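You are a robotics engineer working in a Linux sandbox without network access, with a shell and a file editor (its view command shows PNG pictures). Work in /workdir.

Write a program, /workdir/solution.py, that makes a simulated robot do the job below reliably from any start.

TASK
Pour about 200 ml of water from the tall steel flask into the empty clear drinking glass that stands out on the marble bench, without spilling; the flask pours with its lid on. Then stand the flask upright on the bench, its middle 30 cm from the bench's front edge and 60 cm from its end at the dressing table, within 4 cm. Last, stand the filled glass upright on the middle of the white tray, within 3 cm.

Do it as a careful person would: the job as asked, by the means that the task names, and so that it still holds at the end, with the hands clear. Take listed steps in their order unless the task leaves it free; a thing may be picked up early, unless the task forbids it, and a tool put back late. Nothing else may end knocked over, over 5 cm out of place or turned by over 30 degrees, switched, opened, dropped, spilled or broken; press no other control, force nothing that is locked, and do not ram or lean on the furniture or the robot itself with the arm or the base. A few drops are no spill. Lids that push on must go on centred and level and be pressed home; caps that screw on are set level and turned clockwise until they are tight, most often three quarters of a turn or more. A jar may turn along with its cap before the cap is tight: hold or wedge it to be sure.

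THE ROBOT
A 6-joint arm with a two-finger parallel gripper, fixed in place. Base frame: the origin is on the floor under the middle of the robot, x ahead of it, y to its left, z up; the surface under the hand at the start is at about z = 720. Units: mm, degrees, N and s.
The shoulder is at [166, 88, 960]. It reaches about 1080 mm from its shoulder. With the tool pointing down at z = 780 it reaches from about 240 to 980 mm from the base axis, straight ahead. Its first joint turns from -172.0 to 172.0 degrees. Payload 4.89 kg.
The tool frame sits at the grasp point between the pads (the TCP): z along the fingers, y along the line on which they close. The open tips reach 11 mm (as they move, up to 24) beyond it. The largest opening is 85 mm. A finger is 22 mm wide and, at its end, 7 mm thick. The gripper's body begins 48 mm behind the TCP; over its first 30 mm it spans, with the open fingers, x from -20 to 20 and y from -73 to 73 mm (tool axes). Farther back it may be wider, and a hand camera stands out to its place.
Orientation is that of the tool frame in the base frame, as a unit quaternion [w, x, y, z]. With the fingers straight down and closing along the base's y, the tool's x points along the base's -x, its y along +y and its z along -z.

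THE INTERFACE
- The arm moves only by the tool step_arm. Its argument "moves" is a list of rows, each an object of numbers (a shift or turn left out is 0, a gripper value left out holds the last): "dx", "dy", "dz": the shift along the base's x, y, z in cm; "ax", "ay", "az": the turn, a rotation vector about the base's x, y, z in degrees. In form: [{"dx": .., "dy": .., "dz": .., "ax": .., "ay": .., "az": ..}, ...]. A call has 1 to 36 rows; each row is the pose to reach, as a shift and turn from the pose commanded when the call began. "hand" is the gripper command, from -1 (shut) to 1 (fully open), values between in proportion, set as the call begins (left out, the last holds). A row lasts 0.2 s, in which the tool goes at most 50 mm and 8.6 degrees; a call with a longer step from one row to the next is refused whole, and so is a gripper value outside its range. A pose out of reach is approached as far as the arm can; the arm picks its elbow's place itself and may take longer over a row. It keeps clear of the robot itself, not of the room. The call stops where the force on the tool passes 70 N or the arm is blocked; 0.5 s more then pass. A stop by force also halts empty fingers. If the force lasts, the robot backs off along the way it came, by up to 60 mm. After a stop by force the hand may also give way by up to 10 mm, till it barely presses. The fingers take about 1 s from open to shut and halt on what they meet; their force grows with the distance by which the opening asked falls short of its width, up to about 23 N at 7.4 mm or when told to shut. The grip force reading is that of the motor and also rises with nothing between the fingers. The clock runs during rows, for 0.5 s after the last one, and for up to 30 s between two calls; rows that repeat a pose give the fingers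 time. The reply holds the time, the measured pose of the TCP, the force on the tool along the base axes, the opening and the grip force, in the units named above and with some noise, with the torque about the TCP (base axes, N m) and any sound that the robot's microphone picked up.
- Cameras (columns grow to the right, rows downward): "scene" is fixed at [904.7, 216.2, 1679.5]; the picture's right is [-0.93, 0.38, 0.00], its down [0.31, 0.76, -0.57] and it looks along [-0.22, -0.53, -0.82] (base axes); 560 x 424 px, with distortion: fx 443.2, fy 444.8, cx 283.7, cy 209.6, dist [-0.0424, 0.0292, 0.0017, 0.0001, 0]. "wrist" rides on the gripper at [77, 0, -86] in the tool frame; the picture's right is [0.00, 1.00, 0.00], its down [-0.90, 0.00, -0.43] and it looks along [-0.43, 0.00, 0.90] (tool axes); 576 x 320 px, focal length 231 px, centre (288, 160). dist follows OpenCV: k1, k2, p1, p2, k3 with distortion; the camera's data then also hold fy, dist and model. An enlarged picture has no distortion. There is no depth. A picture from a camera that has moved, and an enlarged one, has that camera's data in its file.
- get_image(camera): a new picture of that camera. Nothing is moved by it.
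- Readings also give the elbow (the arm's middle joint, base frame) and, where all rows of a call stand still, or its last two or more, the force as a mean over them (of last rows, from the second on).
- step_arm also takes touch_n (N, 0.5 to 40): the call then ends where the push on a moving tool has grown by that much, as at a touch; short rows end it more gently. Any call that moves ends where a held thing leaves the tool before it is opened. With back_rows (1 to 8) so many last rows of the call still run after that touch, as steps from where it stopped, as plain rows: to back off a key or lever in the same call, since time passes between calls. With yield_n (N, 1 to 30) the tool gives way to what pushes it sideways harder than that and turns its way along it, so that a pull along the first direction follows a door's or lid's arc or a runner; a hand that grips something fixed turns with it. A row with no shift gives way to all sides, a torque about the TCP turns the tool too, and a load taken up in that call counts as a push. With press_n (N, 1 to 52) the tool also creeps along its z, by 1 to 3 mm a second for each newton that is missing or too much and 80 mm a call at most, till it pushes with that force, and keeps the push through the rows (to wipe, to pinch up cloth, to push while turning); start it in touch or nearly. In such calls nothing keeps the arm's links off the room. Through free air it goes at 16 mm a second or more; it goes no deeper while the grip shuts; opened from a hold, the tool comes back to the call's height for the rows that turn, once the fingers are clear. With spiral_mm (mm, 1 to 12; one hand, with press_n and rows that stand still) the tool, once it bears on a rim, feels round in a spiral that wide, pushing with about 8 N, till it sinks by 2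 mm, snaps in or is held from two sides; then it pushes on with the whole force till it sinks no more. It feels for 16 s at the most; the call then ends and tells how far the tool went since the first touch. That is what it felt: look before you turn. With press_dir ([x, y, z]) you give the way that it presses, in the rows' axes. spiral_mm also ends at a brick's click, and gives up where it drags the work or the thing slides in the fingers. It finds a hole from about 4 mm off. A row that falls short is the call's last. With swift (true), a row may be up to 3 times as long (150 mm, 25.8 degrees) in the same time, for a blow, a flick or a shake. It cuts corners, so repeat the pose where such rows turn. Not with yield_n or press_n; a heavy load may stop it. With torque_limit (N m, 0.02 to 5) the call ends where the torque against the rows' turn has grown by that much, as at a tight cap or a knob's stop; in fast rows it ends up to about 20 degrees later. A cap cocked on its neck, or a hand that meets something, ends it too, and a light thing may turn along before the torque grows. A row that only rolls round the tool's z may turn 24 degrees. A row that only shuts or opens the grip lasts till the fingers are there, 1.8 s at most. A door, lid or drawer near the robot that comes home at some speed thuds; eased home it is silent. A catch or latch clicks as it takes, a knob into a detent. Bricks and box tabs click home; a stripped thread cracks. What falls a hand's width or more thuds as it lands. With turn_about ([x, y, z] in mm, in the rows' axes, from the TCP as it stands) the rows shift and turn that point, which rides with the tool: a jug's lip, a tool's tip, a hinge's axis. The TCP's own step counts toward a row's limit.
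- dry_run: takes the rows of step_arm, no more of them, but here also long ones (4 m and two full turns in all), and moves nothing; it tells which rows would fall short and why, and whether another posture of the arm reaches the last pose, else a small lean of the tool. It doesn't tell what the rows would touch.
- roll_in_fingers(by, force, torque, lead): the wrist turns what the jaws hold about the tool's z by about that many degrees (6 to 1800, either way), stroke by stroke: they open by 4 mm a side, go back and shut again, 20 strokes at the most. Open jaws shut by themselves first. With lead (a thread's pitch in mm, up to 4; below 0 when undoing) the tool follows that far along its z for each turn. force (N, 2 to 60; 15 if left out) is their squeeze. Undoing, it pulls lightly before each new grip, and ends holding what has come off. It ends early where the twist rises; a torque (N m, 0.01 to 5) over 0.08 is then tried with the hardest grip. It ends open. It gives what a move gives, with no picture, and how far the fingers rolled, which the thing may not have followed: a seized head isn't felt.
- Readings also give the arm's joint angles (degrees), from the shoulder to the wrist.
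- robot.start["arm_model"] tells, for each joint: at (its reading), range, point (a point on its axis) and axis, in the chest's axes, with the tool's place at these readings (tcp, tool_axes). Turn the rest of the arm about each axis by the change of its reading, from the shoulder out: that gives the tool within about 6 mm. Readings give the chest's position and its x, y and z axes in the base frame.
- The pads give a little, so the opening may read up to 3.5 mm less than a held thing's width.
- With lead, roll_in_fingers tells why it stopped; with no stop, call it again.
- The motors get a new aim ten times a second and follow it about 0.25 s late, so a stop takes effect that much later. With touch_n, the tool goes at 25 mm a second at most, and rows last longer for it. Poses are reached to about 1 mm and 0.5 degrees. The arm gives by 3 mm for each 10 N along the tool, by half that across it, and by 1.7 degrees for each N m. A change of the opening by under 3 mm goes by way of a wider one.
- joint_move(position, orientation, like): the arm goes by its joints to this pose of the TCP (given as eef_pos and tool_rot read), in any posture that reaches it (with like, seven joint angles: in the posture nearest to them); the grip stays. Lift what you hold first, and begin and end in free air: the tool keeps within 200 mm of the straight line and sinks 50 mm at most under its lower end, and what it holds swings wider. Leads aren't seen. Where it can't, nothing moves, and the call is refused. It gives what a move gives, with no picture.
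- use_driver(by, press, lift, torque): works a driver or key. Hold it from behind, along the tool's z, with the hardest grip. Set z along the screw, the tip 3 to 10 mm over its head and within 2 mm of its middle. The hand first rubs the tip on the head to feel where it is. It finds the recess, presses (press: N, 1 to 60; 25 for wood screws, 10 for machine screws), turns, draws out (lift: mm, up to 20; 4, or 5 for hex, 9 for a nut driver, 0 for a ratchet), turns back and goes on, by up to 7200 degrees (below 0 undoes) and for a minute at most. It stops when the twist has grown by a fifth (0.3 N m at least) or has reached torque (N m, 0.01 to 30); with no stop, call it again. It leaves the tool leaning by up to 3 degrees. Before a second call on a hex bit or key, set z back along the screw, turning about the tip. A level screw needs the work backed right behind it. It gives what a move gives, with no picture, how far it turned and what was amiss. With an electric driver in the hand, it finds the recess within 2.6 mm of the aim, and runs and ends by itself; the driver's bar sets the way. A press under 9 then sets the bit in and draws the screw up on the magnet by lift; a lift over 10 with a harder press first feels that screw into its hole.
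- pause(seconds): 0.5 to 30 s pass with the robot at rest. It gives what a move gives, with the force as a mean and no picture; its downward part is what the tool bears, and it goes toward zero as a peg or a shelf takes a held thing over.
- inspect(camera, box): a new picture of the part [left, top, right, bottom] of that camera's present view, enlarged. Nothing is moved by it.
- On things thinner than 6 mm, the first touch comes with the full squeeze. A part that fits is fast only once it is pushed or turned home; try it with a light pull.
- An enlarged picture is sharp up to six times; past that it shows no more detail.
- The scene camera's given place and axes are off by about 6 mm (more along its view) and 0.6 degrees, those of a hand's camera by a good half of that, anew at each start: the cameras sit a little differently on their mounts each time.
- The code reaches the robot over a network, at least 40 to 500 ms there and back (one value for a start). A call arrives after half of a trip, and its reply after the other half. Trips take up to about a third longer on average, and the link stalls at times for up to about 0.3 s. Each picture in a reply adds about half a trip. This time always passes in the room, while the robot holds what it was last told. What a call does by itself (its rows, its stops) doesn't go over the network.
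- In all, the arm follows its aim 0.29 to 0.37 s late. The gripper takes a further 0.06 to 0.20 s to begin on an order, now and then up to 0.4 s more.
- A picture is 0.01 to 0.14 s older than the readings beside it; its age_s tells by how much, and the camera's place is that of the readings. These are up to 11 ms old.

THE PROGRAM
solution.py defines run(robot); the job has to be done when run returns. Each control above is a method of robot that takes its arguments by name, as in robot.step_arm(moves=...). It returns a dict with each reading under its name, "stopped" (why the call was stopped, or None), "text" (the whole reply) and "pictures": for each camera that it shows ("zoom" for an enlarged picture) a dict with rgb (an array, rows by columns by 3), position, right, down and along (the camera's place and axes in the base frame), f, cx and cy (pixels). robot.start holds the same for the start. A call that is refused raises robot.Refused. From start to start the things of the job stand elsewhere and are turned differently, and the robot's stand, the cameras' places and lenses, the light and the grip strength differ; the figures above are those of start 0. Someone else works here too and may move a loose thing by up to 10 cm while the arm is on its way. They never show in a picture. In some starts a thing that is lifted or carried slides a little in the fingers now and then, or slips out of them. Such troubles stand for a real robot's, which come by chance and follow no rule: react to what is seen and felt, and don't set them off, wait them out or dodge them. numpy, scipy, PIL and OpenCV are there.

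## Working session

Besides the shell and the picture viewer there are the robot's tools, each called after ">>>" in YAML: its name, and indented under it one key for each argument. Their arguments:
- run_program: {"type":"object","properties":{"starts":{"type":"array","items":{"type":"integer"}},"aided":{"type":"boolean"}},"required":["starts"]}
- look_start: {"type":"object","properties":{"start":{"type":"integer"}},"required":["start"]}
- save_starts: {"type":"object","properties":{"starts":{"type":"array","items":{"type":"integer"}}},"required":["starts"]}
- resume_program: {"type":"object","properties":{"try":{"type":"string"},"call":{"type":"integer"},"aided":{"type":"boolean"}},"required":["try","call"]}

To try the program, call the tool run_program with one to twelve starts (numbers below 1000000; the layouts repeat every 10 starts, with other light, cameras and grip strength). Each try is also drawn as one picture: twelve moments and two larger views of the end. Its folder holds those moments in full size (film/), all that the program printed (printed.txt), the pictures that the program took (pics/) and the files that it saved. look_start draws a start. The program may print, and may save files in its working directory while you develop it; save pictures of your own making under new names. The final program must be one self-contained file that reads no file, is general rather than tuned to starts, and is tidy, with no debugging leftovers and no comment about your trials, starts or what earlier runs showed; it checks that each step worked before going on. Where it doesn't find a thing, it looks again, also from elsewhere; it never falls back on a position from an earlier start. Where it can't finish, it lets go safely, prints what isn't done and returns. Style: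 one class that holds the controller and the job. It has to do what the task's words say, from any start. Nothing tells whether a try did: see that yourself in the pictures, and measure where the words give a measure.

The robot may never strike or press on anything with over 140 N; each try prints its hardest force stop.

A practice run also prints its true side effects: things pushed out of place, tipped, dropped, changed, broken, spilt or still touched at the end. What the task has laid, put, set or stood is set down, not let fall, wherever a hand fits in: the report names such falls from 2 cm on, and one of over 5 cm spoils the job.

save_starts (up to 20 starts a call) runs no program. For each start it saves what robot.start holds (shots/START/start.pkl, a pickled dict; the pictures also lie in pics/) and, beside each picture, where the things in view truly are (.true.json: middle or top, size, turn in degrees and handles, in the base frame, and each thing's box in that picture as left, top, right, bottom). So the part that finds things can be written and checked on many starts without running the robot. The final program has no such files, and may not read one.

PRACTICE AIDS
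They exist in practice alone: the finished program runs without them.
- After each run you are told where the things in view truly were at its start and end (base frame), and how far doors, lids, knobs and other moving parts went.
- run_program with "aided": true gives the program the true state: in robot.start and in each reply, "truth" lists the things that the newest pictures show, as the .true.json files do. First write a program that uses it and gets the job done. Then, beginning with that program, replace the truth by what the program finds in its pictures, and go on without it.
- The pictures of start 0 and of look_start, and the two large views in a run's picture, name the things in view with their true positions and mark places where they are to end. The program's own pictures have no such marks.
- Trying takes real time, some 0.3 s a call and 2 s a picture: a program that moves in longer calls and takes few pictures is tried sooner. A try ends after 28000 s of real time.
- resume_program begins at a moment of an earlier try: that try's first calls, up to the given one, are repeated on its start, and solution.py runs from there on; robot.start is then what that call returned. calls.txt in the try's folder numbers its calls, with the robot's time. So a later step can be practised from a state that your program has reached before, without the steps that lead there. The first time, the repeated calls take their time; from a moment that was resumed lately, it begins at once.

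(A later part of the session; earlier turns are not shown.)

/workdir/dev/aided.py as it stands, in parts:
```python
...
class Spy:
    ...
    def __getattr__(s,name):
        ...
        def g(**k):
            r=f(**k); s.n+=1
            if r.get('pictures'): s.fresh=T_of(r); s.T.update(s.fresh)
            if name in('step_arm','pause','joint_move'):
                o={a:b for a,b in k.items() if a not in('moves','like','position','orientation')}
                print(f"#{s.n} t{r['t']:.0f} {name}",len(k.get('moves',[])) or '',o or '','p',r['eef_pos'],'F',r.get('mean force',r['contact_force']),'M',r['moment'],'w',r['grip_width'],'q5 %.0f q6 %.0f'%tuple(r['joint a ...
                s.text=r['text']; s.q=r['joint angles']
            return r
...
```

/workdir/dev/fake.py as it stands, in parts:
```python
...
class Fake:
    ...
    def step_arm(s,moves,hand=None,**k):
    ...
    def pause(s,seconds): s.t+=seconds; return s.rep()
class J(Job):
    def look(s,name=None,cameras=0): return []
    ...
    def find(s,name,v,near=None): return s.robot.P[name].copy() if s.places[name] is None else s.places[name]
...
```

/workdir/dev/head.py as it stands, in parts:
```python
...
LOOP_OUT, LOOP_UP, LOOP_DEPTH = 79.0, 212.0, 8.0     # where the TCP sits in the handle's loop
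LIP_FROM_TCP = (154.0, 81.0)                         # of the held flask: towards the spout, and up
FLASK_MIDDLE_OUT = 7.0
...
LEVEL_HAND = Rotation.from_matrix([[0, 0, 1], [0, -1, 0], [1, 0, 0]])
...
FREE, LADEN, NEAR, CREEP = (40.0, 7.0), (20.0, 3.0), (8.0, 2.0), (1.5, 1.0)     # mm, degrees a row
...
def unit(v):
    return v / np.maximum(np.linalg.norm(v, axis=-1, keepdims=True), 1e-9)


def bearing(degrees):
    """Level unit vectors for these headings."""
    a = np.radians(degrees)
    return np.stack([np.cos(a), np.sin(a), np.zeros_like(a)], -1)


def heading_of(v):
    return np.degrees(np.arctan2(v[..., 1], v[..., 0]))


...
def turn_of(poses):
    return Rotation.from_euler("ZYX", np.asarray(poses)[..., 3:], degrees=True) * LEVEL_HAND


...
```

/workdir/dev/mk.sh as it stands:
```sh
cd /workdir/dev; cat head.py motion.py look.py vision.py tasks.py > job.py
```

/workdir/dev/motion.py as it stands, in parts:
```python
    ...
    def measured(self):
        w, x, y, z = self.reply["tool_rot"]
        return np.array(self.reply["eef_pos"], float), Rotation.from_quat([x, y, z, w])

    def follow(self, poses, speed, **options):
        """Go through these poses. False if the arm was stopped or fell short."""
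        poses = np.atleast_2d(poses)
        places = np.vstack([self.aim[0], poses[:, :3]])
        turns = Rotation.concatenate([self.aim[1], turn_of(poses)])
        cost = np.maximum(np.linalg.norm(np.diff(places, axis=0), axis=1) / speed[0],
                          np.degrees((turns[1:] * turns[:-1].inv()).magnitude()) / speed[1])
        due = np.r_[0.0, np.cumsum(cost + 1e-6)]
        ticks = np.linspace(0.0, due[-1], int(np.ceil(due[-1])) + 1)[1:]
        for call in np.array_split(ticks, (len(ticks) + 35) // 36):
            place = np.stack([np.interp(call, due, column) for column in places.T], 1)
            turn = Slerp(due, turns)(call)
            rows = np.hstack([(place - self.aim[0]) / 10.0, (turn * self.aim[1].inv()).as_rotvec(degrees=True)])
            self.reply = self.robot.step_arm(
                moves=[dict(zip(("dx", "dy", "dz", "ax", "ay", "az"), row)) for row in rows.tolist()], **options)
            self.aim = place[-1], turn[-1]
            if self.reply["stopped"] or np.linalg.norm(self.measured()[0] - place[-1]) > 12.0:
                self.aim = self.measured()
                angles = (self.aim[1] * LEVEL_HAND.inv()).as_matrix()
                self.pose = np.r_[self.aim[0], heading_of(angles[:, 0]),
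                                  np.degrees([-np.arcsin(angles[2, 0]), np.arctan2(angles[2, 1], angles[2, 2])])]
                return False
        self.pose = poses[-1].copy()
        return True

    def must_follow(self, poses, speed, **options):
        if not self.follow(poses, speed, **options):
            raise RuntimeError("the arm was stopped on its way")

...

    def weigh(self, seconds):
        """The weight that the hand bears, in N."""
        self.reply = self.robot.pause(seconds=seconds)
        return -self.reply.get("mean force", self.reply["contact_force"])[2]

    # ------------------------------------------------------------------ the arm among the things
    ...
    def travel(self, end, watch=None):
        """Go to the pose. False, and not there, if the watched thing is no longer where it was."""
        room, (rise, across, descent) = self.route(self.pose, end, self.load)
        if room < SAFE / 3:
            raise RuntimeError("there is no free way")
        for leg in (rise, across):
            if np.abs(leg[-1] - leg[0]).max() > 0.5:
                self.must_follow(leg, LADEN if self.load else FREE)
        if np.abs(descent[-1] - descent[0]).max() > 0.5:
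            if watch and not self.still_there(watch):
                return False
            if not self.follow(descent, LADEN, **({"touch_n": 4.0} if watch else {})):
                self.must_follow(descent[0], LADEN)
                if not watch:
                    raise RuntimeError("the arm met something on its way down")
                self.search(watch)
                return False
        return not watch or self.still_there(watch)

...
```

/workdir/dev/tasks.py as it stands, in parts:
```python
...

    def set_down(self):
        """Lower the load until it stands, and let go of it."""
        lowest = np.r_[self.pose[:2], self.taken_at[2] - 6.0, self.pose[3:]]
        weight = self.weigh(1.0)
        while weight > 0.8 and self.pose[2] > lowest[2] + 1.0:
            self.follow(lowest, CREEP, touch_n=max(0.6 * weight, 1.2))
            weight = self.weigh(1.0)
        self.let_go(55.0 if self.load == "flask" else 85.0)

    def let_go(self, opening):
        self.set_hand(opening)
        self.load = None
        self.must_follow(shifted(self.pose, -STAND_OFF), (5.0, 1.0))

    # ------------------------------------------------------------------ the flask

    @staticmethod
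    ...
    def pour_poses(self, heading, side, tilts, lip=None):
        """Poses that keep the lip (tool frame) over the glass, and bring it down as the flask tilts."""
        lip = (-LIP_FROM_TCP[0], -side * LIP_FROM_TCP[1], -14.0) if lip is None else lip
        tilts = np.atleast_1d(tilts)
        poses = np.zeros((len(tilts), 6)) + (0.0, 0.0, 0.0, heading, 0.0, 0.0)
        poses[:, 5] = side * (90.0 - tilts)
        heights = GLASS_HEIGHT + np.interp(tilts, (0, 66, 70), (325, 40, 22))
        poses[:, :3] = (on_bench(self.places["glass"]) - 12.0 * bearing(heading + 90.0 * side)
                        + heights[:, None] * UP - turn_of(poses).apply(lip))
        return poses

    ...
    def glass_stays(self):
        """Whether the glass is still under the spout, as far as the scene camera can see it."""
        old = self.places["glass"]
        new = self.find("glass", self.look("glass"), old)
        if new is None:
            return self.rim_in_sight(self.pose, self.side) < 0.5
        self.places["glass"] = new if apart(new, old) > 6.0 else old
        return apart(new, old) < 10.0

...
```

```bash
cd /workdir; cut -c1-210 runs/015_start3/printed.txt | head -150; wc -l runs/015_start3/printed.txt
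```

```text
#1 t2 step_arm 8 {'hand': 1.0} p [622.8, -140.5, 1229.9] F [-0.1, -0.1, -0.4] M [-0.05, 0.01, -0.03] w 85.2 q5 90 q6 -27  
#2 t5 step_arm 9  p [495.0, -69.5, 1228.6] F [-0.5, 0.5, -0.1] M [-0.03, -0.02, 0.01] w 85.2 q5 92 q6 33  
      look None: flask [ 651.1 -679.3 -170. ] tilt 0 glass [660.0, -290.0, 786.0] 0
#4 t8 step_arm 10  p [299.9, -399.9, 1230.4] F [0.0, 0.1, 0.9] M [0.02, 0.0, -0.03] w 85.2 q5 85 q6 -70  
      look None: flask [ 651.1 -679.3 -170. ] tilt 0 glass [660.0, -290.0, 786.0] 0
#6 t12 joint_move   p [520.1, -337.5, 1280.5] F [-1.2, -0.3, 0.4] M [0.02, -0.03, -0.02] w 85.2 q5 -60 q6 0  
#7 t14 step_arm 1  p [520.2, -337.5, 1280.4] F [0.6, -0.4, -0.6] M [-0.01, -0.01, 0.01] w 85.2 q5 -61 q6 0  
#8 t16 step_arm 7  p [331.6, -475.8, 1227.6] F [-0.2, -0.3, -0.6] M [0.01, 0.01, 0.01] w 85.2 q5 -78 q6 -9  
      look None: flask [ 651.1 -679.3 -170. ] tilt 0 glass [660.0, -290.0, 786.0] 0
#11 t20 step_arm 11  p [468.1, -436.5, 1229.1] F [0.3, 0.3, 1.0] M [0.0, 0.04, -0.01] w 85.2 q5 -39 q6 -75  
      look None: flask [ 651.1 -679.3 -170. ] tilt 0 glass [660.0, -290.0, 786.0] 0
#14 t24 step_arm 13  p [648.2, -124.8, 1229.3] F [-0.2, -0.2, -0.5] M [-0.03, 0.02, -0.01] w 85.2 q5 -130 q6 55  
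      look None: flask [ 651.1 -679.3 -170. ] tilt 0 glass [660.0, -290.0, 786.0] 0
#17 t27 step_arm 9  p [541.8, -144.3, 1229.3] F [-0.2, -0.4, -0.1] M [0.04, -0.01, 0.01] w 85.2 q5 -67 q6 -18  
      look None: flask [ 651.1 -679.3 -170. ] tilt 0 glass [660.0, -290.0, 786.0] 0
<< plan_hook (1, 0)
>> take ('flask',)
#20 t31 step_arm 7 {'hand': 0.2941176470588236} p [541.9, -144.3, 1229.2] F [-0.02, 0.18, -0.05] M [-0.06, -0.02, 0.0] w 55.2 q5 -67 q6 -18  
#21 t33 step_arm 6  p [541.6, -145.2, 1229.7] F [0.3, 0.2, 0.3] M [0.0, -0.01, 0.02] w 55.2 q5 -56 q6 -0  
#22 t37 step_arm 16  p [558.0, -600.4, 1151.0] F [0.7, -0.4, -0.2] M [-0.02, 0.01, 0.03] w 55.2 q5 -118 q6 90  
      look flask: flask [ 651.1 -679.3 -170. ] tilt 0 glass [660.0, -290.0, 786.0] 0
<< still_there True
#25 t47 step_arm 11 {'touch_n': 4.0} p [557.8, -601.8, 932.0] F [0.5, 0.4, 0.9] M [-0.03, 0.0, 0.05] w 55.2 q5 -118 q6 90  
      look flask: flask [ 651.1 -679.3 -170. ] tilt 0 glass [660.0, -290.0, 786.0] 0
<< still_there True
#28 t50 step_arm 5  p [563.4, -636.7, 931.2] F [-0.7, -0.5, 0.0] M [0.01, -0.03, 0.03] w 55.2 q5 -116 q6 90  
      look flask: flask [ 651.1 -679.3 -170. ] tilt 0 glass [660.0, -290.0, 786.0] 0
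<< still_there True
#31 t51 step_arm 1  p [563.3, -636.8, 931.2] F [-0.11, -0.25, 0.15] M [0.0, 0.02, -0.05] w 55.2 q5 -116 q6 90  
#32 t57 step_arm 22 {'touch_n': 2.0} p [574.7, -701.1, 931.7] F [-0.9, 0.7, -0.4] M [0.01, 0.03, 0.0] w 55.2 q5 -114 q6 90  
#33 t64 step_arm 7 {'hand': 1.0} p [574.7, -701.1, 931.6] F [-0.04, -0.06, -0.31] M [-0.08, -0.02, -0.01] w 74.8 q5 -114 q6 90  
#34 t66 step_arm 6  p [574.7, -701.1, 942.6] F [0.7, -0.4, -18.3] M [-0.32, 1.16, 0.01] w 74.9 q5 -114 q6 88  
#35 t68 step_arm 4  p [573.8, -700.9, 967.9] F [1.1, -0.1, -18.0] M [-0.33, 1.19, -0.02] w 74.9 q5 -114 q6 88  
#36 t70 pause  {'seconds': 2.0} p [573.9, -700.9, 967.9] F [-0.02, -0.08, -17.78] M [-0.32, 1.16, 0.0] w 74.9 q5 -114 q6 88  
<< take True
<< plan_pour (np.float64(87.77777777777777), np.float64(310.0))
#37 t73 step_arm 9  p [574.3, -701.1, 1145.0] F [-0.4, -0.1, -18.9] M [-0.35, 1.19, -0.03] w 74.9 q5 -114 q6 88  
#38 t77 step_arm 15  p [543.3, -408.7, 1146.3] F [0.5, 0.0, -18.7] M [-0.88, 0.85, -0.03] w 74.9 q5 -86 q6 88  
#39 t78 step_arm 3  p [542.2, -410.1, 1092.0] F [-0.2, -0.3, -17.5] M [-0.85, 0.85, -0.03] w 74.9 q5 -86 q6 88  
      look glass: flask [ 593.7 -358.2 -140. ] tilt 4 real tilt 4.2 cmd 0.0 tip(tool) [-155.5  -74.    -8.5] tip-rim: along -9.3 side 7.6 up 308.2 poured 0 glass [660.0, -290.0, 786.0] 0
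<< glass_stays True
#42 t86 step_arm 31  p [547.4, -402.4, 1006.8] F [0.3, -0.5, -17.7] M [0.41, -0.67, 0.01] w 74.9 q5 -87 q6 31  
#43 t90 pause  {'seconds': 3.0} p [547.5, -402.5, 1007.0] F [0.11, -0.03, -17.62] M [0.35, -0.65, 0.02] w 74.9 q5 -87 q6 31  
#44 t111 pause  {'seconds': 20.0} p [547.5, -402.5, 1007.0] F [0.0, -0.02, -17.75] M [0.35, -0.65, -0.01] w 74.9 q5 -87 q6 31  
<< felt_lip [-155.7  -83.2  -14.6]
<< felt_lip [-155.7  -83.2  -14.6]
      look glass: flask [ 533.4 -402.8 -138. ] tilt 60 real tilt 60.4 cmd 60.0 tip(tool) [-155.3  -74.7  -12.6] tip-rim: along -13.9 side 1.9 up 61.1 poured 0 glass [660.0, -290.0, 786.0] 0
<< glass_stays True
#47 t116 step_arm 21  p [560.8, -392.7, 989.4] F [-0.9, -1.2, -16.8] M [0.47, -0.82, 0.01] w 74.9 q5 -90 q6 22  
#48 t120 pause  {'seconds': 3.0} p [560.8, -392.7, 989.4] F [-0.02, -0.05, -17.76] M [0.52, -0.82, -0.01] w 74.9 q5 -90 q6 22  
#49 t126 pause  {'seconds': 5.0} p [560.8, -392.7, 989.3] F [0.04, 0.05, -17.72] M [0.52, -0.85, 0.0] w 74.9 q5 -90 q6 22  
<< felt_lip [-154.8  -85.6  -13.9]
      look glass: flask [ 534.8 -401.2 -135. ] tilt 70 real tilt 70.2 cmd 70.2 tip(tool) [-155.6  -74.5  -13.6] tip-rim: along -15.5 side 1.9 up 19.8 poured 3 glass [660.0, -290.0, 786.0] 0
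<< glass_stays True
#52 t128 step_arm 3  p [560.9, -391.7, 990.0] F [0.0, -0.1, -17.7] M [0.52, -0.84, -0.01] w 74.9 q5 -90 q6 20  
#53 t132 pause  {'seconds': 3.0} p [560.9, -391.7, 989.9] F [0.11, 0.04, -17.63] M [0.51, -0.89, -0.02] w 74.9 q5 -90 q6 20  
#54 t137 pause  {'seconds': 5.0} p [560.9, -391.7, 989.9] F [-0.14, 0.04, -17.72] M [0.47, -0.89, -0.02] w 74.9 q5 -90 q6 20  
<< felt_lip [-155.5  -84.7  -18.3]
      look glass: flask [ 533.6 -400.  -134. ] tilt 71 real tilt 70.9 cmd 71.2 tip(tool) [-155.3  -75.5  -13.7] tip-rim: along -16.2 side 0.9 up 18.9 poured 3 glass [660.0, -290.0, 786.0] 0
<< glass_stays True
#57 t140 step_arm 3  p [563.4, -392.2, 992.1] F [0.2, -1.0, -17.6] M [0.51, -0.86, 0.02] w 74.9 q5 -90 q6 20  
#58 t143 pause  {'seconds': 3.0} p [563.4, -392.2, 992.1] F [-0.03, 0.07, -17.78] M [0.5, -0.89, 0.01] w 74.9 q5 -90 q6 20  
#59 t149 pause  {'seconds': 5.0} p [563.4, -392.2, 992.1] F [0.0, 0.01, -17.87] M [0.53, -0.85, 0.01] w 74.9 q5 -90 q6 20  
<< felt_lip [-155.4  -84.7  -13.6]
      look glass: flask [ 535.2 -400.6 -132. ] tilt 72 real tilt 71.7 cmd 72.2 tip(tool) [-155.1  -76.   -15.9] tip-rim: along -16.0 side 1.1 up 19.4 poured -12 glass [660.0, -290.0, 786.0] 0
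<< glass_stays True
#62 t151 step_arm 3  p [564.6, -390.6, 994.9] F [-0.2, -0.6, -17.3] M [0.54, -0.94, 0.04] w 74.9 q5 -91 q6 19  
#63 t155 pause  {'seconds': 3.0} p [564.6, -390.6, 995.0] F [0.01, -0.11, -17.45] M [0.47, -0.88, -0.02] w 74.9 q5 -91 q6 19  
#64 t160 pause  {'seconds': 5.0} p [564.6, -390.6, 995.0] F [0.04, -0.03, -17.26] M [0.49, -0.86, -0.01] w 74.9 q5 -91 q6 19  
<< felt_lip [-154.7  -84.9  -15.8]
      look glass: flask [ 535.  -399.5 -131. ] tilt 73 real tilt 72.6 cmd 73.2 tip(tool) [-155.1  -76.4  -16.2] tip-rim: along -15.9 side 0.2 up 20.2 poured 50 glass [660.0, -290.0, 786.0] 0
<< glass_stays True
#67 t163 step_arm 3  p [566.1, -389.2, 997.3] F [-0.6, 0.1, -16.7] M [0.49, -0.82, -0.04] w 74.9 q5 -91 q6 18  
#68 t166 pause  {'seconds': 3.0} p [566.2, -389.2, 997.4] F [-0.13, -0.07, -17.02] M [0.53, -0.86, 0.02] w 74.9 q5 -91 q6 18  
#69 t172 pause  {'seconds': 5.0} p [566.2, -389.2, 997.4] F [0.21, -0.09, -16.81] M [0.47, -0.87, -0.03] w 74.9 q5 -91 q6 18  
<< felt_lip [-154.4  -84.8  -17.8]
      look glass: flask [ 534.6 -398.1 -129. ] tilt 74 real tilt 73.6 cmd 74.2 tip(tool) [-155.4  -76.   -16.9] tip-rim: along -16.4 side -0.5 up 19.9 poured 96 glass [660.0, -290.0, 786.0] 0
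<< glass_stays True
#72 t174 step_arm 3  p [568.6, -388.1, 998.4] F [1.2, -0.1, -17.4] M [0.48, -0.85, 0.0] w 74.9 q5 -91 q6 16  
#73 t178 pause  {'seconds': 3.0} p [568.6, -388.2, 998.4] F [-0.07, -0.07, -16.24] M [0.49, -0.88, -0.01] w 74.9 q5 -91 q6 16  
#74 t184 pause  {'seconds': 5.0} p [568.5, -388.2, 998.4] F [0.05, -0.06, -15.95] M [0.48, -0.84, 0.01] w 74.9 q5 -91 q6 16  
<< felt_lip [-155.2  -84.9  -16.6]
      look glass: flask [ 535.4 -397.9 -128. ] tilt 75 real tilt 74.8 cmd 75.2 tip(tool) [-155.7  -75.8  -17.5] tip-rim: along -16.2 side -0.4 up 18.6 poured 183 glass [660.0, -290.0, 786.0] 0
<< glass_stays True
#77 t185 step_arm 1  p [568.8, -388.3, 998.7] F [0.8, 0.1, -15.5] M [0.49, -0.85, 0.04] w 74.9 q5 -91 q6 16  
#78 t189 pause  {'seconds': 3.0} p [568.8, -388.3, 998.7] F [-0.11, -0.02, -16.04] M [0.48, -0.86, 0.02] w 74.9 q5 -91 q6 16  
#79 t195 pause  {'seconds': 5.0} p [568.8, -388.3, 998.7] F [-0.11, -0.04, -15.93] M [0.43, -0.85, 0.01] w 74.9 q5 -91 q6 16  
<< felt_lip [-155.4  -84.6  -18.8]
      look glass: flask [ 535.  -397.6 -126. ] tilt 75 real tilt 74.9 cmd 75.4 tip(tool) [-155.4  -75.8  -18.6] tip-rim: along -16.7 side -1.3 up 18.7 poured 185 glass [660.0, -290.0, 786.0] 0
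<< glass_stays True
#82 t196 step_arm 1  p [568.9, -388.4, 1000.2] F [0.4, 0.5, -16.3] M [0.49, -0.83, 0.0] w 74.9 q5 -91 q6 16  
#83 t200 pause  {'seconds': 3.0} p [569.1, -388.5, 1000.4] F [-0.23, 0.04, -16.06] M [0.47, -0.84, 0.02] w 74.9 q5 -91 q6 16  
#84 t206 pause  {'seconds': 5.0} p [569.1, -388.5, 1000.4] F [-0.05, -0.04, -15.99] M [0.45, -0.85, 0.01] w 74.9 q5 -91 q6 16  
<< felt_lip [-153.9  -85.1  -19.4]
      look glass: flask [ 535.  -397.6 -126. ] tilt 75 real tilt 75.0 cmd 75.6 tip(tool) [-155.6  -76.1  -18.5] tip-rim: along -16.2 side -1.0 up 20.4 poured 179 glass [660.0, -290.0, 786.0] 0
<< glass_stays True
#87 t208 step_arm 1  p [570.3, -389.2, 999.6] F [0.2, 0.1, -16.3] M [0.44, -0.81, 0.0] w 74.9 q5 -91 q6 16  
#88 t211 pause  {'seconds': 3.0} p [570.5, -389.3, 999.9] F [0.16, 0.02, -15.74] M [0.43, -0.84, 0.01] w 74.9 q5 -91 q6 16  
#89 t217 pause  {'seconds': 5.0} p [570.5, -389.3, 999.9] F [-0.04, -0.02, -15.75] M [0.44, -0.83, 0.03] w 74.9 q5 -91 q6 16  
#90 t221 step_arm 16  p [547.7, -409.5, 1005.9] F [0.3, 0.6, -16.1] M [0.28, -0.61, 0.01] w 74.9 q5 -87 q6 31  
#91 t225 pause  {'seconds': 3.0} p [547.7, -409.5, 1006.0] F [-0.07, -0.01, -15.53] M [0.27, -0.6, 0.0] w 74.9 q5 -87 q6 31  
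#92 t246 pause  {'seconds': 20.0} p [547.7, -409.5, 1006.0] F [0.06, 0.02, -15.67] M [0.29, -0.61, -0.01] w 74.9 q5 -87 q6 31  
#93 t253 step_arm 31  p [542.3, -412.5, 1091.3] F [-0.3, -1.2, -15.5] M [-0.9, 0.75, -0.01] w 74.9 q5 -85 q6 88  
<< plan_stand (45.0, array([ 548.4, -453.8,  240. ]))
#94 t254 step_arm 3  p [541.7, -412.9, 1146.0] F [-0.3, 0.0, -15.5] M [-0.84, 0.69, -0.01] w 74.9 q5 -85 q6 88  
#95 t257 step_arm 7  p [517.2, -526.4, 1147.1] F [-0.4, 0.1, -15.6] M [-1.08, 0.35, 0.02] w 74.9 q5 -45 q6 88  
#96 t260 step_arm 10  p [516.8, -527.1, 959.0] F [0.2, -0.7, -15.8] M [-1.03, 0.39, 0.02] w 74.9 q5 -45 q6 88  
>> set_down ()
#97 t261 pause  {'seconds': 1.0} p [516.8, -527.1, 959.2] F [-0.05, -0.1, -15.71] M [-1.05, 0.36, -0.03] w 74.9 q5 -45 q6 88  
#98 t267 step_arm 25 {'touch_n': 9.426} p [515.5, -528.7, 937.1] F [-2.3, -2.4, -3.8] M [-0.24, 0.13, 0.04] w 74.9 q5 -45 q6 89 STOP stopped in row 23: the force on the tool changed by as much as was asked; the
#99 t268 pause  {'seconds': 1.0} p [515.6, -527.5, 937.3] F [-1.66, -2.72, -5.03] M [-0.51, 0.26, 0.03] w 74.9 q5 -45 q6 89  
#100 t270 step_arm 8 {'touch_n': 3.0180000000000002} p [515.7, -527.4, 937.3] F [-1.1, -2.7, -3.8] M [-0.26, 0.22, 0.07] w 74.9 q5 -45 q6 89 STOP stopped in row 3: the force on the tool changed by as much as wa
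#101 t271 pause  {'seconds': 1.0} p [516.0, -527.4, 937.3] F [-1.8, -2.83, -4.52] M [-0.43, 0.3, 0.08] w 74.9 q5 -45 q6 89  
#102 t273 step_arm 8 {'touch_n': 2.7119999999999997} p [516.1, -527.8, 936.8] F [-1.5, -1.9, -2.7] M [-0.19, 0.17, 0.09] w 74.9 q5 -44 q6 89 STOP stopped in row 3: the force on the tool changed by as much as wa
#103 t274 pause  {'seconds': 1.0} p [516.7, -527.6, 936.9] F [-1.42, -3.13, -4.54] M [-0.51, 0.31, 0.04] w 74.9 q5 -44 q6 89  
#104 t276 step_arm 8 {'touch_n': 2.7239999999999998} p [516.0, -527.7, 936.2] F [-0.7, -2.5, -3.7] M [-0.18, 0.25, 0.04] w 74.9 q5 -44 q6 89 STOP stopped in row 3: the force on the tool changed by as much as wa
#105 t277 pause  {'seconds': 1.0} p [516.4, -527.4, 936.2] F [-1.48, -2.94, -5.18] M [-0.48, 0.34, 0.04] w 74.9 q5 -44 q6 89  
#106 t279 step_arm 7 {'touch_n': 3.1079999999999997} p [516.0, -527.8, 935.9] F [-0.5, -3.3, -3.1] M [-0.24, 0.18, 0.0] w 74.9 q5 -44 q6 90 STOP stopped in row 3: the force on the tool changed by as much as was
#107 t280 pause  {'seconds': 1.0} p [515.3, -526.9, 935.9] F [-1.33, -2.54, -5.34] M [-0.49, 0.3, 0.02] w 74.9 q5 -45 q6 90  
#108 t282 step_arm 7 {'touch_n': 3.2039999999999997} p [515.3, -527.4, 935.6] F [-1.8, -3.3, -2.0] M [-0.24, 0.14, 0.04] w 74.9 q5 -45 q6 90 STOP stopped in row 3: the force on the tool changed by as much as wa
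#109 t284 pause  {'seconds': 1.0} p [515.4, -527.5, 935.3] F [-1.77, -3.46, -3.45] M [-0.44, 0.24, 0.04] w 74.9 q5 -45 q6 90  
#110 t285 step_arm 7 {'touch_n': 2.07} p [515.6, -527.5, 935.3] F [-2.3, -2.7, -2.5] M [-0.27, 0.15, 0.04] w 74.9 q5 -45 q6 90 STOP stopped in row 3: the force on the tool changed by as much as was asked; the c
#111 t287 pause  {'seconds': 1.0} p [515.7, -527.4, 935.3] F [-1.86, -3.36, -1.94] M [-0.12, 0.36, 0.15] w 74.9 q5 -45 q6 90  
#112 t288 step_arm 7 {'touch_n': 1.2} p [515.9, -527.7, 935.2] F [-1.8, -3.0, -2.8] M [-0.23, 0.21, 0.01] w 74.9 q5 -45 q6 90 STOP stopped in row 3: the force on the tool changed by as much as was asked; the co
#113 t290 pause  {'seconds': 1.0} p [515.6, -527.2, 935.4] F [-1.71, -3.25, -1.85] M [-0.15, 0.31, 0.12] w 74.9 q5 -44 q6 90  
#114 t291 step_arm 7 {'touch_n': 1.2} p [515.8, -527.4, 935.3] F [-1.8, -4.5, -1.0] M [-0.17, 0.32, 0.06] w 74.9 q5 -44 q6 90 STOP stopped in row 3: the force on the tool changed by as much as was asked; the co
#115 t293 pause  {'seconds': 1.0} p [515.8, -527.2, 935.3] F [-1.73, -3.24, -1.77] M [-0.13, 0.36, 0.09] w 74.9 q5 -44 q6 90  
#116 t294 step_arm 7 {'touch_n': 1.2} p [515.8, -527.5, 935.2] F [-1.0, -3.3, -0.6] M [0.13, 0.31, 0.12] w 74.9 q5 -44 q6 90 STOP stopped in row 3: the force on the tool changed by as much as was asked; the com
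#117 t296 pause  {'seconds': 1.0} p [515.7, -527.3, 935.2] F [-2.1, -2.96, -2.12] M [-0.1, 0.46, 0.19] w 74.9 q5 -45 q6 90  
#118 t297 step_arm 7 {'touch_n': 1.272} p [515.3, -527.7, 934.9] F [-1.8, -2.2, -1.7] M [-0.02, 0.35, 0.12] w 74.9 q5 -45 q6 90 STOP stopped in row 2: the force on the tool changed by as much as was asked; the 
#119 t299 pause  {'seconds': 1.0} p [515.7, -527.2, 935.2] F [-1.54, -2.87, -2.51] M [-0.16, 0.39, 0.12] w 74.9 q5 -45 q6 90  
#120 t300 step_arm 7 {'touch_n': 1.5059999999999998} p [515.9, -527.6, 935.0] F [-0.5, -2.4, -2.0] M [0.07, 0.11, -0.03] w 74.9 q5 -45 q6 90 STOP stopped in row 2: the force on the tool changed by as much as wa
#121 t302 pause  {'seconds': 1.0} p [515.7, -527.3, 935.1] F [-2.47, -3.4, -0.65] M [-0.07, 0.5, 0.19] w 74.9 q5 -45 q6 90  
#122 t304 step_arm 7 {'hand': 0.2941176470588236} p [515.8, -527.3, 935.3] F [-1.91, -2.88, -1.67] M [-0.13, 0.07, 0.09] w 55.4 q5 -45 q6 91  
#123 t309 step_arm 21  p [428.8, -476.7, 935.0] F [-0.3, -0.4, -1.1] M [-0.03, -0.02, 0.03] w 55.3 q5 -34 q6 91  
<< set_down None
      look flask: flask [ 538.6 -455.7 -120. ] tilt 0 glass [660.0, -290.0, 786.0] 0
<< still_there True
      look tray: flask [ 538.6 -455.7 -120. ] tilt 0 glass [660.0, -290.0, 786.0] 0
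<< still_there True
>> take ('glass',)
#128 t314 step_arm 7 {'hand': 1.0} p [428.8, -476.7, 934.9] F [-0.27, -0.09, 0.16] M [-0.01, -0.02, -0.01] w 85.2 q5 -34 q6 91  
#129 t316 step_arm 6  p [427.5, -474.7, 1148.6] F [-0.2, -1.6, -1.6] M [-0.01, 0.0, -0.01] w 85.2 q5 -34 q6 92  
#130 t320 step_arm 14  p [595.2, -212.2, 1151.2] F [-1.1, -0.2, 0.3] M [0.03, -0.01, 0.05] w 85.2 q5 -114 q6 0  
      look glass: flask [ 538.6 -455.7 -120. ] tilt 0 glass [660.0, -290.0, 786.0] 0
<< still_there True
#133 t334 step_arm 17 {'touch_n': 4.0} p [596.5, -211.8, 817.6] F [0.1, 0.5, -0.4] M [0.0, -0.02, -0.01] w 85.2 q5 -115 q6 0  
      look glass: flask [ 538.6 -455.7 -120. ] tilt 0 glass [660.0, -290.0, 786.0] 0
<< still_there True
#136 t337 step_arm 5  p [618.5, -239.8, 818.6] F [0.1, -0.1, -0.2] M [0.02, 0.02, -0.01] w 85.2 q5 -112 q6 0  
1017 runs/015_start3/printed.txt
```

View /workdir/runs/015_start3/film.png

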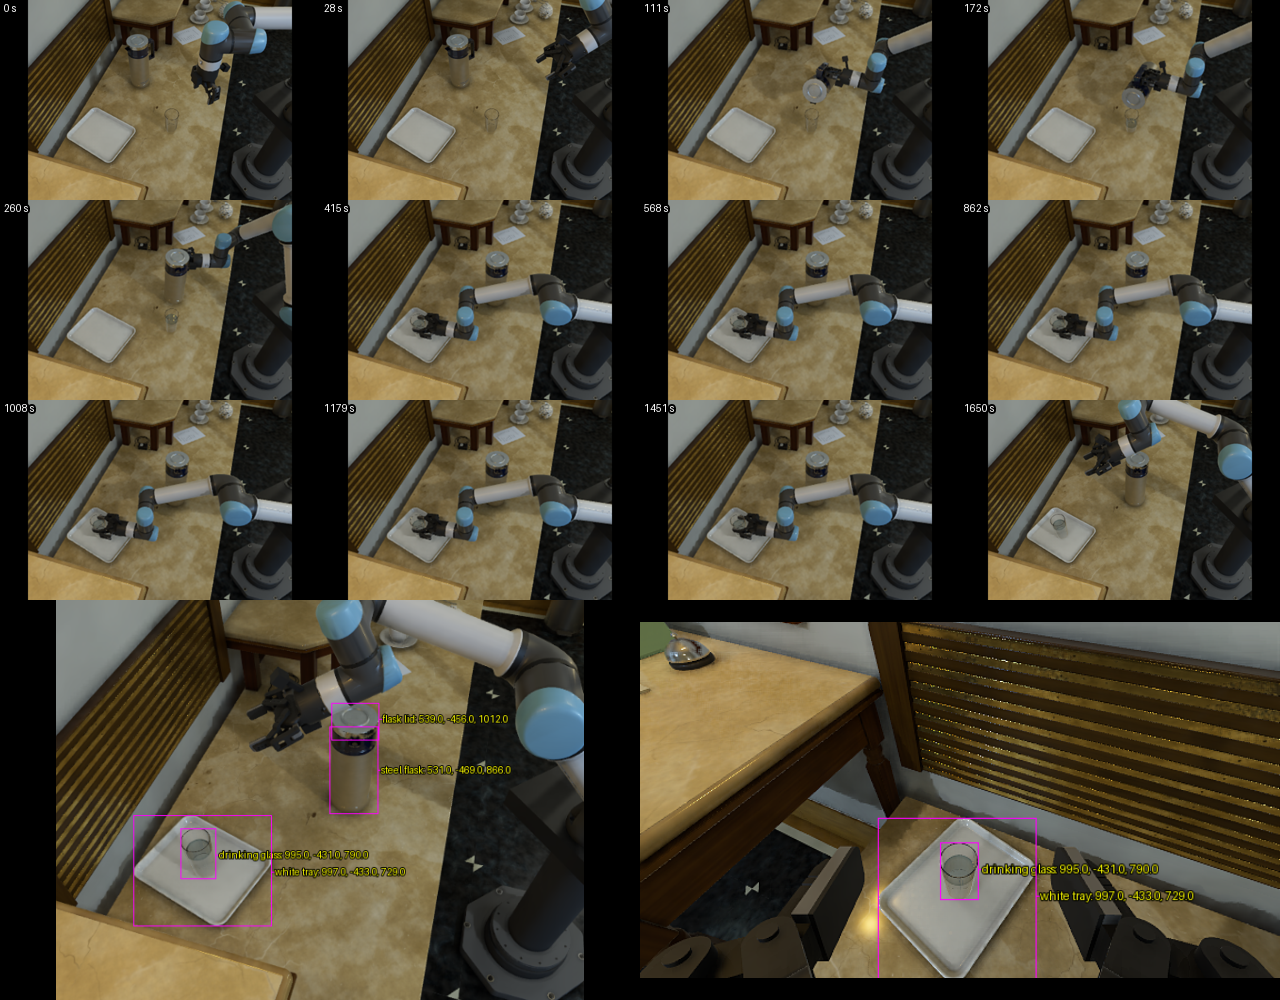

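```bash
cd /workdir; cut -c1-190 runs/015_start3/printed.txt | sed -n 151,185p; ls -la --time-style=full-iso runs/015_start3 runs/014_start3| head -30; grep -c . runs/015_start3/calls.txt
```

```text
      look glass: flask [ 538.6 -455.7 -120. ] tilt 0 glass [660.0, -290.0, 786.0] 0
<< still_there True
#139 t338 step_arm 1  p [618.5, -239.7, 818.6] F [-0.28, 0.03, -0.11] M [0.01, 0.0, -0.01] w 85.2 q5 -112 q6 0  
#140 t344 step_arm 22 {'touch_n': 2.0} p [660.5, -288.7, 818.0] F [0.3, -0.2, -0.2] M [-0.01, 0.01, 0.02] w 85.2 q5 -109 q6 0  
#141 t346 step_arm 7 {'hand': -1.0} p [660.0, -289.0, 818.1] F [-0.29, 0.11, 0.25] M [0.03, 0.0, 0.03] w 67.0 q5 -109 q6 0  
#142 t348 step_arm 6  p [660.0, -288.8, 833.5] F [-0.3, 0.5, -3.5] M [0.01, -0.03, 0.03] w 67.0 q5 -109 q6 0  
#143 t350 step_arm 4  p [659.9, -288.6, 858.5] F [-0.6, 0.0, -4.3] M [0.02, 0.01, 0.0] w 67.0 q5 -109 q6 0  
#144 t353 pause  {'seconds': 2.0} p [660.0, -288.6, 858.6] F [0.08, 0.16, -4.15] M [-0.02, -0.03, -0.02] w 67.0 q5 -109 q6 0  
<< take True
<< plan_serve (np.float64(25.84682211522579), array([ 998., -433.,  825.,  320.,    0.,    0.]))
#145 t358 step_arm 19  p [997.7, -432.5, 863.3] F [-0.4, -0.3, -5.0] M [-0.02, -0.01, 0.01] w 67.0 q5 -100 q6 0  
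      look tray: flask [ 538.6 -455.7 -120. ] tilt 0 glass [998.0, -433.0, 830.0] 2
<< still_there True
#148 t359 step_arm 1  p [997.7, -432.5, 863.6] F [-0.07, -0.02, -4.21] M [-0.02, 0.01, -0.02] w 67.0 q5 -100 q6 0  
>> set_down ()
#149 t361 pause  {'seconds': 1.0} p [997.7, -432.5, 863.6] F [0.08, -0.09, -4.09] M [0.0, -0.01, 0.04] w 67.0 q5 -100 q6 0  
#150 t368 step_arm 36 {'touch_n': 2.4539999999999997} p [998.2, -431.6, 824.7] F [0.5, -0.7, -3.2] M [0.01, -0.02, -0.03] w 67.0 q5 -100 q6 0 STOP stopped in row 30: the force on the tool ch
#151 t370 pause  {'seconds': 1.0} p [998.2, -431.8, 824.8] F [0.01, 0.13, -3.74] M [0.03, 0.01, 0.03] w 67.0 q5 -100 q6 0  
#152 t371 step_arm 9 {'touch_n': 2.244} p [998.3, -431.9, 824.7] F [-0.1, 0.3, -1.2] M [-0.01, 0.04, -0.03] w 67.0 q5 -100 q6 0 STOP stopped in row 3: the force on the tool changed by as muc
#153 t373 pause  {'seconds': 1.0} p [998.3, -431.8, 824.8] F [0.09, -0.26, -3.7] M [0.02, -0.04, -0.01] w 67.0 q5 -100 q6 0  
#154 t374 step_arm 9 {'touch_n': 2.22} p [998.4, -431.9, 824.7] F [0.7, -0.2, -2.7] M [0.01, -0.01, -0.02] w 67.0 q5 -100 q6 0 STOP stopped in row 3: the force on the tool changed by as much
#155 t376 pause  {'seconds': 1.0} p [998.5, -431.9, 824.8] F [-0.31, 0.23, -3.52] M [0.02, 0.04, 0.0] w 67.0 q5 -100 q6 0  
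#156 t377 step_arm 9 {'touch_n': 2.112} p [998.9, -431.8, 824.7] F [0.4, -1.3, -2.5] M [-0.02, -0.03, 0.02] w 67.0 q5 -100 q6 0 STOP stopped in row 3: the force on the tool changed by as muc
#157 t379 pause  {'seconds': 1.0} p [998.9, -431.8, 824.9] F [0.23, -0.08, -3.79] M [-0.01, -0.05, -0.02] w 67.0 q5 -100 q6 0  
#158 t380 step_arm 9 {'touch_n': 2.274} p [998.7, -432.2, 824.7] F [-0.7, -0.2, -2.1] M [0.03, 0.01, -0.04] w 67.0 q5 -100 q6 0 STOP stopped in row 3: the force on the tool changed by as muc
#159 t382 pause  {'seconds': 1.0} p [998.9, -432.1, 824.8] F [0.2, -0.02, -3.68] M [0.0, 0.02, 0.02] w 67.0 q5 -100 q6 0  
#160 t383 step_arm 9 {'touch_n': 2.208} p [997.8, -432.3, 824.6] F [0.2, -0.6, -3.1] M [0.0, 0.04, 0.02] w 67.0 q5 -100 q6 0 STOP stopped in row 3: the force on the tool changed by as much a
#161 t385 pause  {'seconds': 1.0} p [997.9, -432.2, 824.6] F [-0.22, -0.01, -3.8] M [0.0, 0.01, -0.01] w 67.0 q5 -100 q6 -0  
#162 t386 step_arm 9 {'touch_n': 2.28} p [998.0, -432.3, 824.6] F [0.3, -1.1, -2.8] M [0.02, -0.02, -0.02] w 67.0 q5 -100 q6 -0 STOP stopped in row 3: the force on the tool changed by as muc
#163 t388 pause  {'seconds': 1.0} p [998.1, -432.3, 824.6] F [-0.2, 0.05, -3.53] M [0.01, 0.0, 0.01] w 67.0 q5 -100 q6 -0  
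#164 t389 step_arm 9 {'touch_n': 2.118} p [998.2, -432.4, 824.6] F [-0.1, -1.2, -2.8] M [-0.01, 0.01, 0.01] w 67.0 q5 -100 q6 -0 STOP stopped in row 3: the force on the tool changed by as mu
#165 t391 pause  {'seconds': 1.0} p [998.2, -432.4, 824.7] F [-0.01, 0.05, -3.64] M [0.02, -0.01, -0.04] w 67.0 q5 -100 q6 -0  
#166 t392 step_arm 9 {'touch_n': 2.184} p [998.3, -432.5, 824.6] F [-0.6, 0.2, -3.6] M [0.01, -0.03, 0.0] w 67.0 q5 -100 q6 -0 STOP stopped in row 3: the force on the tool changed by as much
#167 t394 pause  {'seconds': 1.0} p [998.3, -432.5, 824.7] F [-0.13, 0.02, -3.82] M [-0.03, -0.02, -0.01] w 67.0 q5 -100 q6 -0  
#168 t395 step_arm 9 {'touch_n': 2.292} p [998.3, -432.6, 824.6] F [-0.2, -0.9, -3.0] M [0.02, 0.0, -0.01] w 67.0 q5 -100 q6 -0 STOP stopped in row 3: the force on the tool changed by as muc
runs/014_start3:
total 4936
drwxr-xr-x  4 agent agent    4096 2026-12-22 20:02:25.423485952 +0000 .
drwxr-xr-x 25 agent agent    4096 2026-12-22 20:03:26.031483230 +0000 ..
-rw-r--r--  1 agent agent     184 1970-01-01 00:00:00.000000000 +0000 calls.txt
-rw-r--r--  1 agent agent 3802883 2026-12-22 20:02:19.319486226 +0000 dump.pkl
drwxr-xr-x  2 agent agent    4096 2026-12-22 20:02:25.415485953 +0000 film
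-rw-r--r--  1 agent agent 1219922 1970-01-01 00:00:00.000000000 +0000 film.png
drwxr-xr-x  2 agent agent    4096 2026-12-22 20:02:17.724637879 +0000 pics
-rw-r--r--  1 agent agent    1754 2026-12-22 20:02:19.303486227 +0000 printed.txt
-rw-r--r--  1 agent agent     103 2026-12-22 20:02:05.571664798 +0000 solution.py

runs/015_start3:
total 37220
drwxr-xr-x  4 agent agent     4096 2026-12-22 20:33:51.083401269 +0000 .
drwxr-xr-x 25 agent agent     4096 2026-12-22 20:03:26.031483230 +0000 ..
-rw-r--r--  1 agent agent    19878 1970-01-01 00:00:00.000000000 +0000 calls.txt
-rw-r--r--  1 agent agent 36434081 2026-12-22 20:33:03.611403401 +0000 dump.pkl
drwxr-xr-x  2 agent agent     4096 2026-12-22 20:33:50.983401274 +0000 film
-rw-r--r--  1 agent agent  1441432 1970-01-01 00:00:00.000000000 +0000 film.png
drwxr-xr-x  2 agent agent     4096 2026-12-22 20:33:03.512282505 +0000 pics
-rw-r--r--  1 agent agent   190727 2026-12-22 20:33:03.531403405 +0000 printed.txt
-rw-r--r--  1 agent agent      103 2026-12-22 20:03:26.039867982 +0000 solution.py
998
```

```bash
cd /workdir/dev; python - <<'E'
s=open('motion.py').read()
a=s.index('    def follow'); b=s.index('    def must_follow')
s=s[:a]+'''    def follow(self, poses, speed, touch_n=None):
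        """Go through these poses. False if the arm was stopped or fell short."""
        poses = np.atleast_2d(poses)
        places = np.vstack([self.aim[0], poses[:, :3]])
        turns = Rotation.concatenate([self.aim[1], turn_of(poses)])
        cost = np.maximum(np.linalg.norm(np.diff(places, axis=0), axis=1) / speed[0],
                          np.degrees((turns[1:] * turns[:-1].inv()).magnitude()) / speed[1])
        due = np.r_[0.0, np.cumsum(cost + 1e-6)]

        def at(ticks):
            return np.stack([np.interp(ticks, due, column) for column in places.T], 1), Slerp(due, turns)(ticks)

        ticks = np.linspace(0.0, due[-1], int(np.ceil(due[-1])) + 1)[1:]
        for call in np.array_split(ticks, (len(ticks) + 35) // 36):
            place, turn = at(call)
            rows = np.hstack([(place - self.aim[0]) / 10.0, (turn * self.aim[1].inv()).as_rotvec(degrees=True)])
            moves = [dict(zip(("dx", "dy", "dz", "ax", "ay", "az"), row)) for row in rows.tolist()]
            self.reply = self.robot.step_arm(moves=moves, **({"touch_n": touch_n} if touch_n else {}))
            self.aim = place[-1], turn[-1]
            if self.reply["stopped"] or np.linalg.norm(self.measured()[0] - place[-1]) > 12.0:
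                self.aim = self.measured()
                if touch_n:                          # a touch leaves the commanded pose on the path
                    place, turn = at(np.linspace(0.0, due[-1], 400))
                    nearest = np.argmin(np.linalg.norm(place - self.aim[0], axis=1))
                    self.aim = place[nearest], turn[nearest]
                axes = (self.aim[1] * LEVEL_HAND.inv()).as_matrix()
                self.pose = np.r_[self.aim[0], heading_of(axes[:, 0]),
                                  np.degrees([-np.arcsin(axes[2, 0]), np.arctan2(axes[2, 1], axes[2, 2])])]
                return False
        self.pose = poses[-1].copy()
        return True

'''+s[b:]
s=s.replace('''    def must_follow(self, poses, speed, **options):
        if not self.follow(poses, speed, **options):''','''    def must_follow(self, poses, speed):
        if not self.follow(poses, speed):''')
s=s.replace('''**({"touch_n": 4.0} if watch else {})):''','''touch_n=4.0 if watch else None):''')
s=s.replace('''    def weigh(self, seconds):
        """The weight that the hand bears, in N."""
        self.reply = self.robot.pause(seconds=seconds)
        return -self.reply.get("mean force", self.reply["contact_force"])[2]
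''','''    def feel(self, seconds):
        """The mean force on the hand at rest, in N."""
        self.reply = self.robot.pause(seconds=seconds)
        return np.array(self.reply.get("mean force", self.reply["contact_force"]))

    def weigh(self, seconds):
        return -self.feel(seconds)[2]
''')
open('motion.py','w').write(s)
s=open('tasks.py').read()
a=s.index('    def set_down'); b=s.index('    def let_go')
s=s[:a]+'''    def set_down(self):
        """Lower the load until it stands, let it right itself, and let go of it."""
        lowest = self.taken_at[2] - 8.0
        weight = self.weigh(1.0)
        if weight > 1.0:
            self.follow(np.r_[self.pose[:2], lowest, self.pose[3:]], CREEP, touch_n=0.6 * weight)
        for _ in range(14):
            force = self.feel(1.0)
            aside = 2.5 * unit(force[:2]) * (np.linalg.norm(force[:2]) > 1.5 and self.load == "flask")
            down = 1.0 * (force[2] < -1.0 and self.pose[2] > lowest)
            if not down and not aside.any():
                break
            self.follow(self.pose + np.r_[aside, -down, 0.0, 0.0, 0.0], NEAR)
        self.let_go(55.0 if self.load == "flask" else 85.0)

'''+s[b:]
s=s.replace('- 12.0 * bearing(heading + 90.0 * side)','- 8.0 * bearing(heading + 90.0 * side)')
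s=s.replace('new = self.find("glass", self.look("glass"), old)','new = self.find("glass", self.look("glass", ("scene",)), old)')
open('tasks.py','w').write(s)
s=open('head.py').read().replace('(154.0, 81.0) ','(155.0, 78.0) '); open('head.py','w').write(s)
s=open('aided.py').read().replace("('STOP '+r['stopped'])","('STOP '+r['stopped'][:70])").replace("s.n+=1\n","s.n+=1\n            assert s.n<450\n"); open('aided.py','w').write(s)
E
sh mk.sh; python fake.py 6
```

```text
6
    plan_hook 1.2s [1, -40]
    plan_push 0.0s [45.0, (180.0, 66.0, 281.0, 10.0, 25.0, (26.0, 40.0)), 20.0]
    plan_hook 1.1s [1, -10]
    plan_push 0.0s [45.0, (180.0, 66.0, 281.0, 10.0, 25.0, (26.0, 40.0)), 20.0]
    plan_hook 0.3s [1, 0]
    plan_pour 0.2s [89.0, 30.0]
    plan_stand 0.2s [45.0, [548.0, -383.0, 240.0]]
    plan_serve 0.2s [45.0, [933.0, -270.0, 825.0, 320.0, 0.0, 0.0]]
Done: 192 ml poured, the flask at its place, the glass on the tray.
    sim 339 s, 113 calls, cpu 4.1
```

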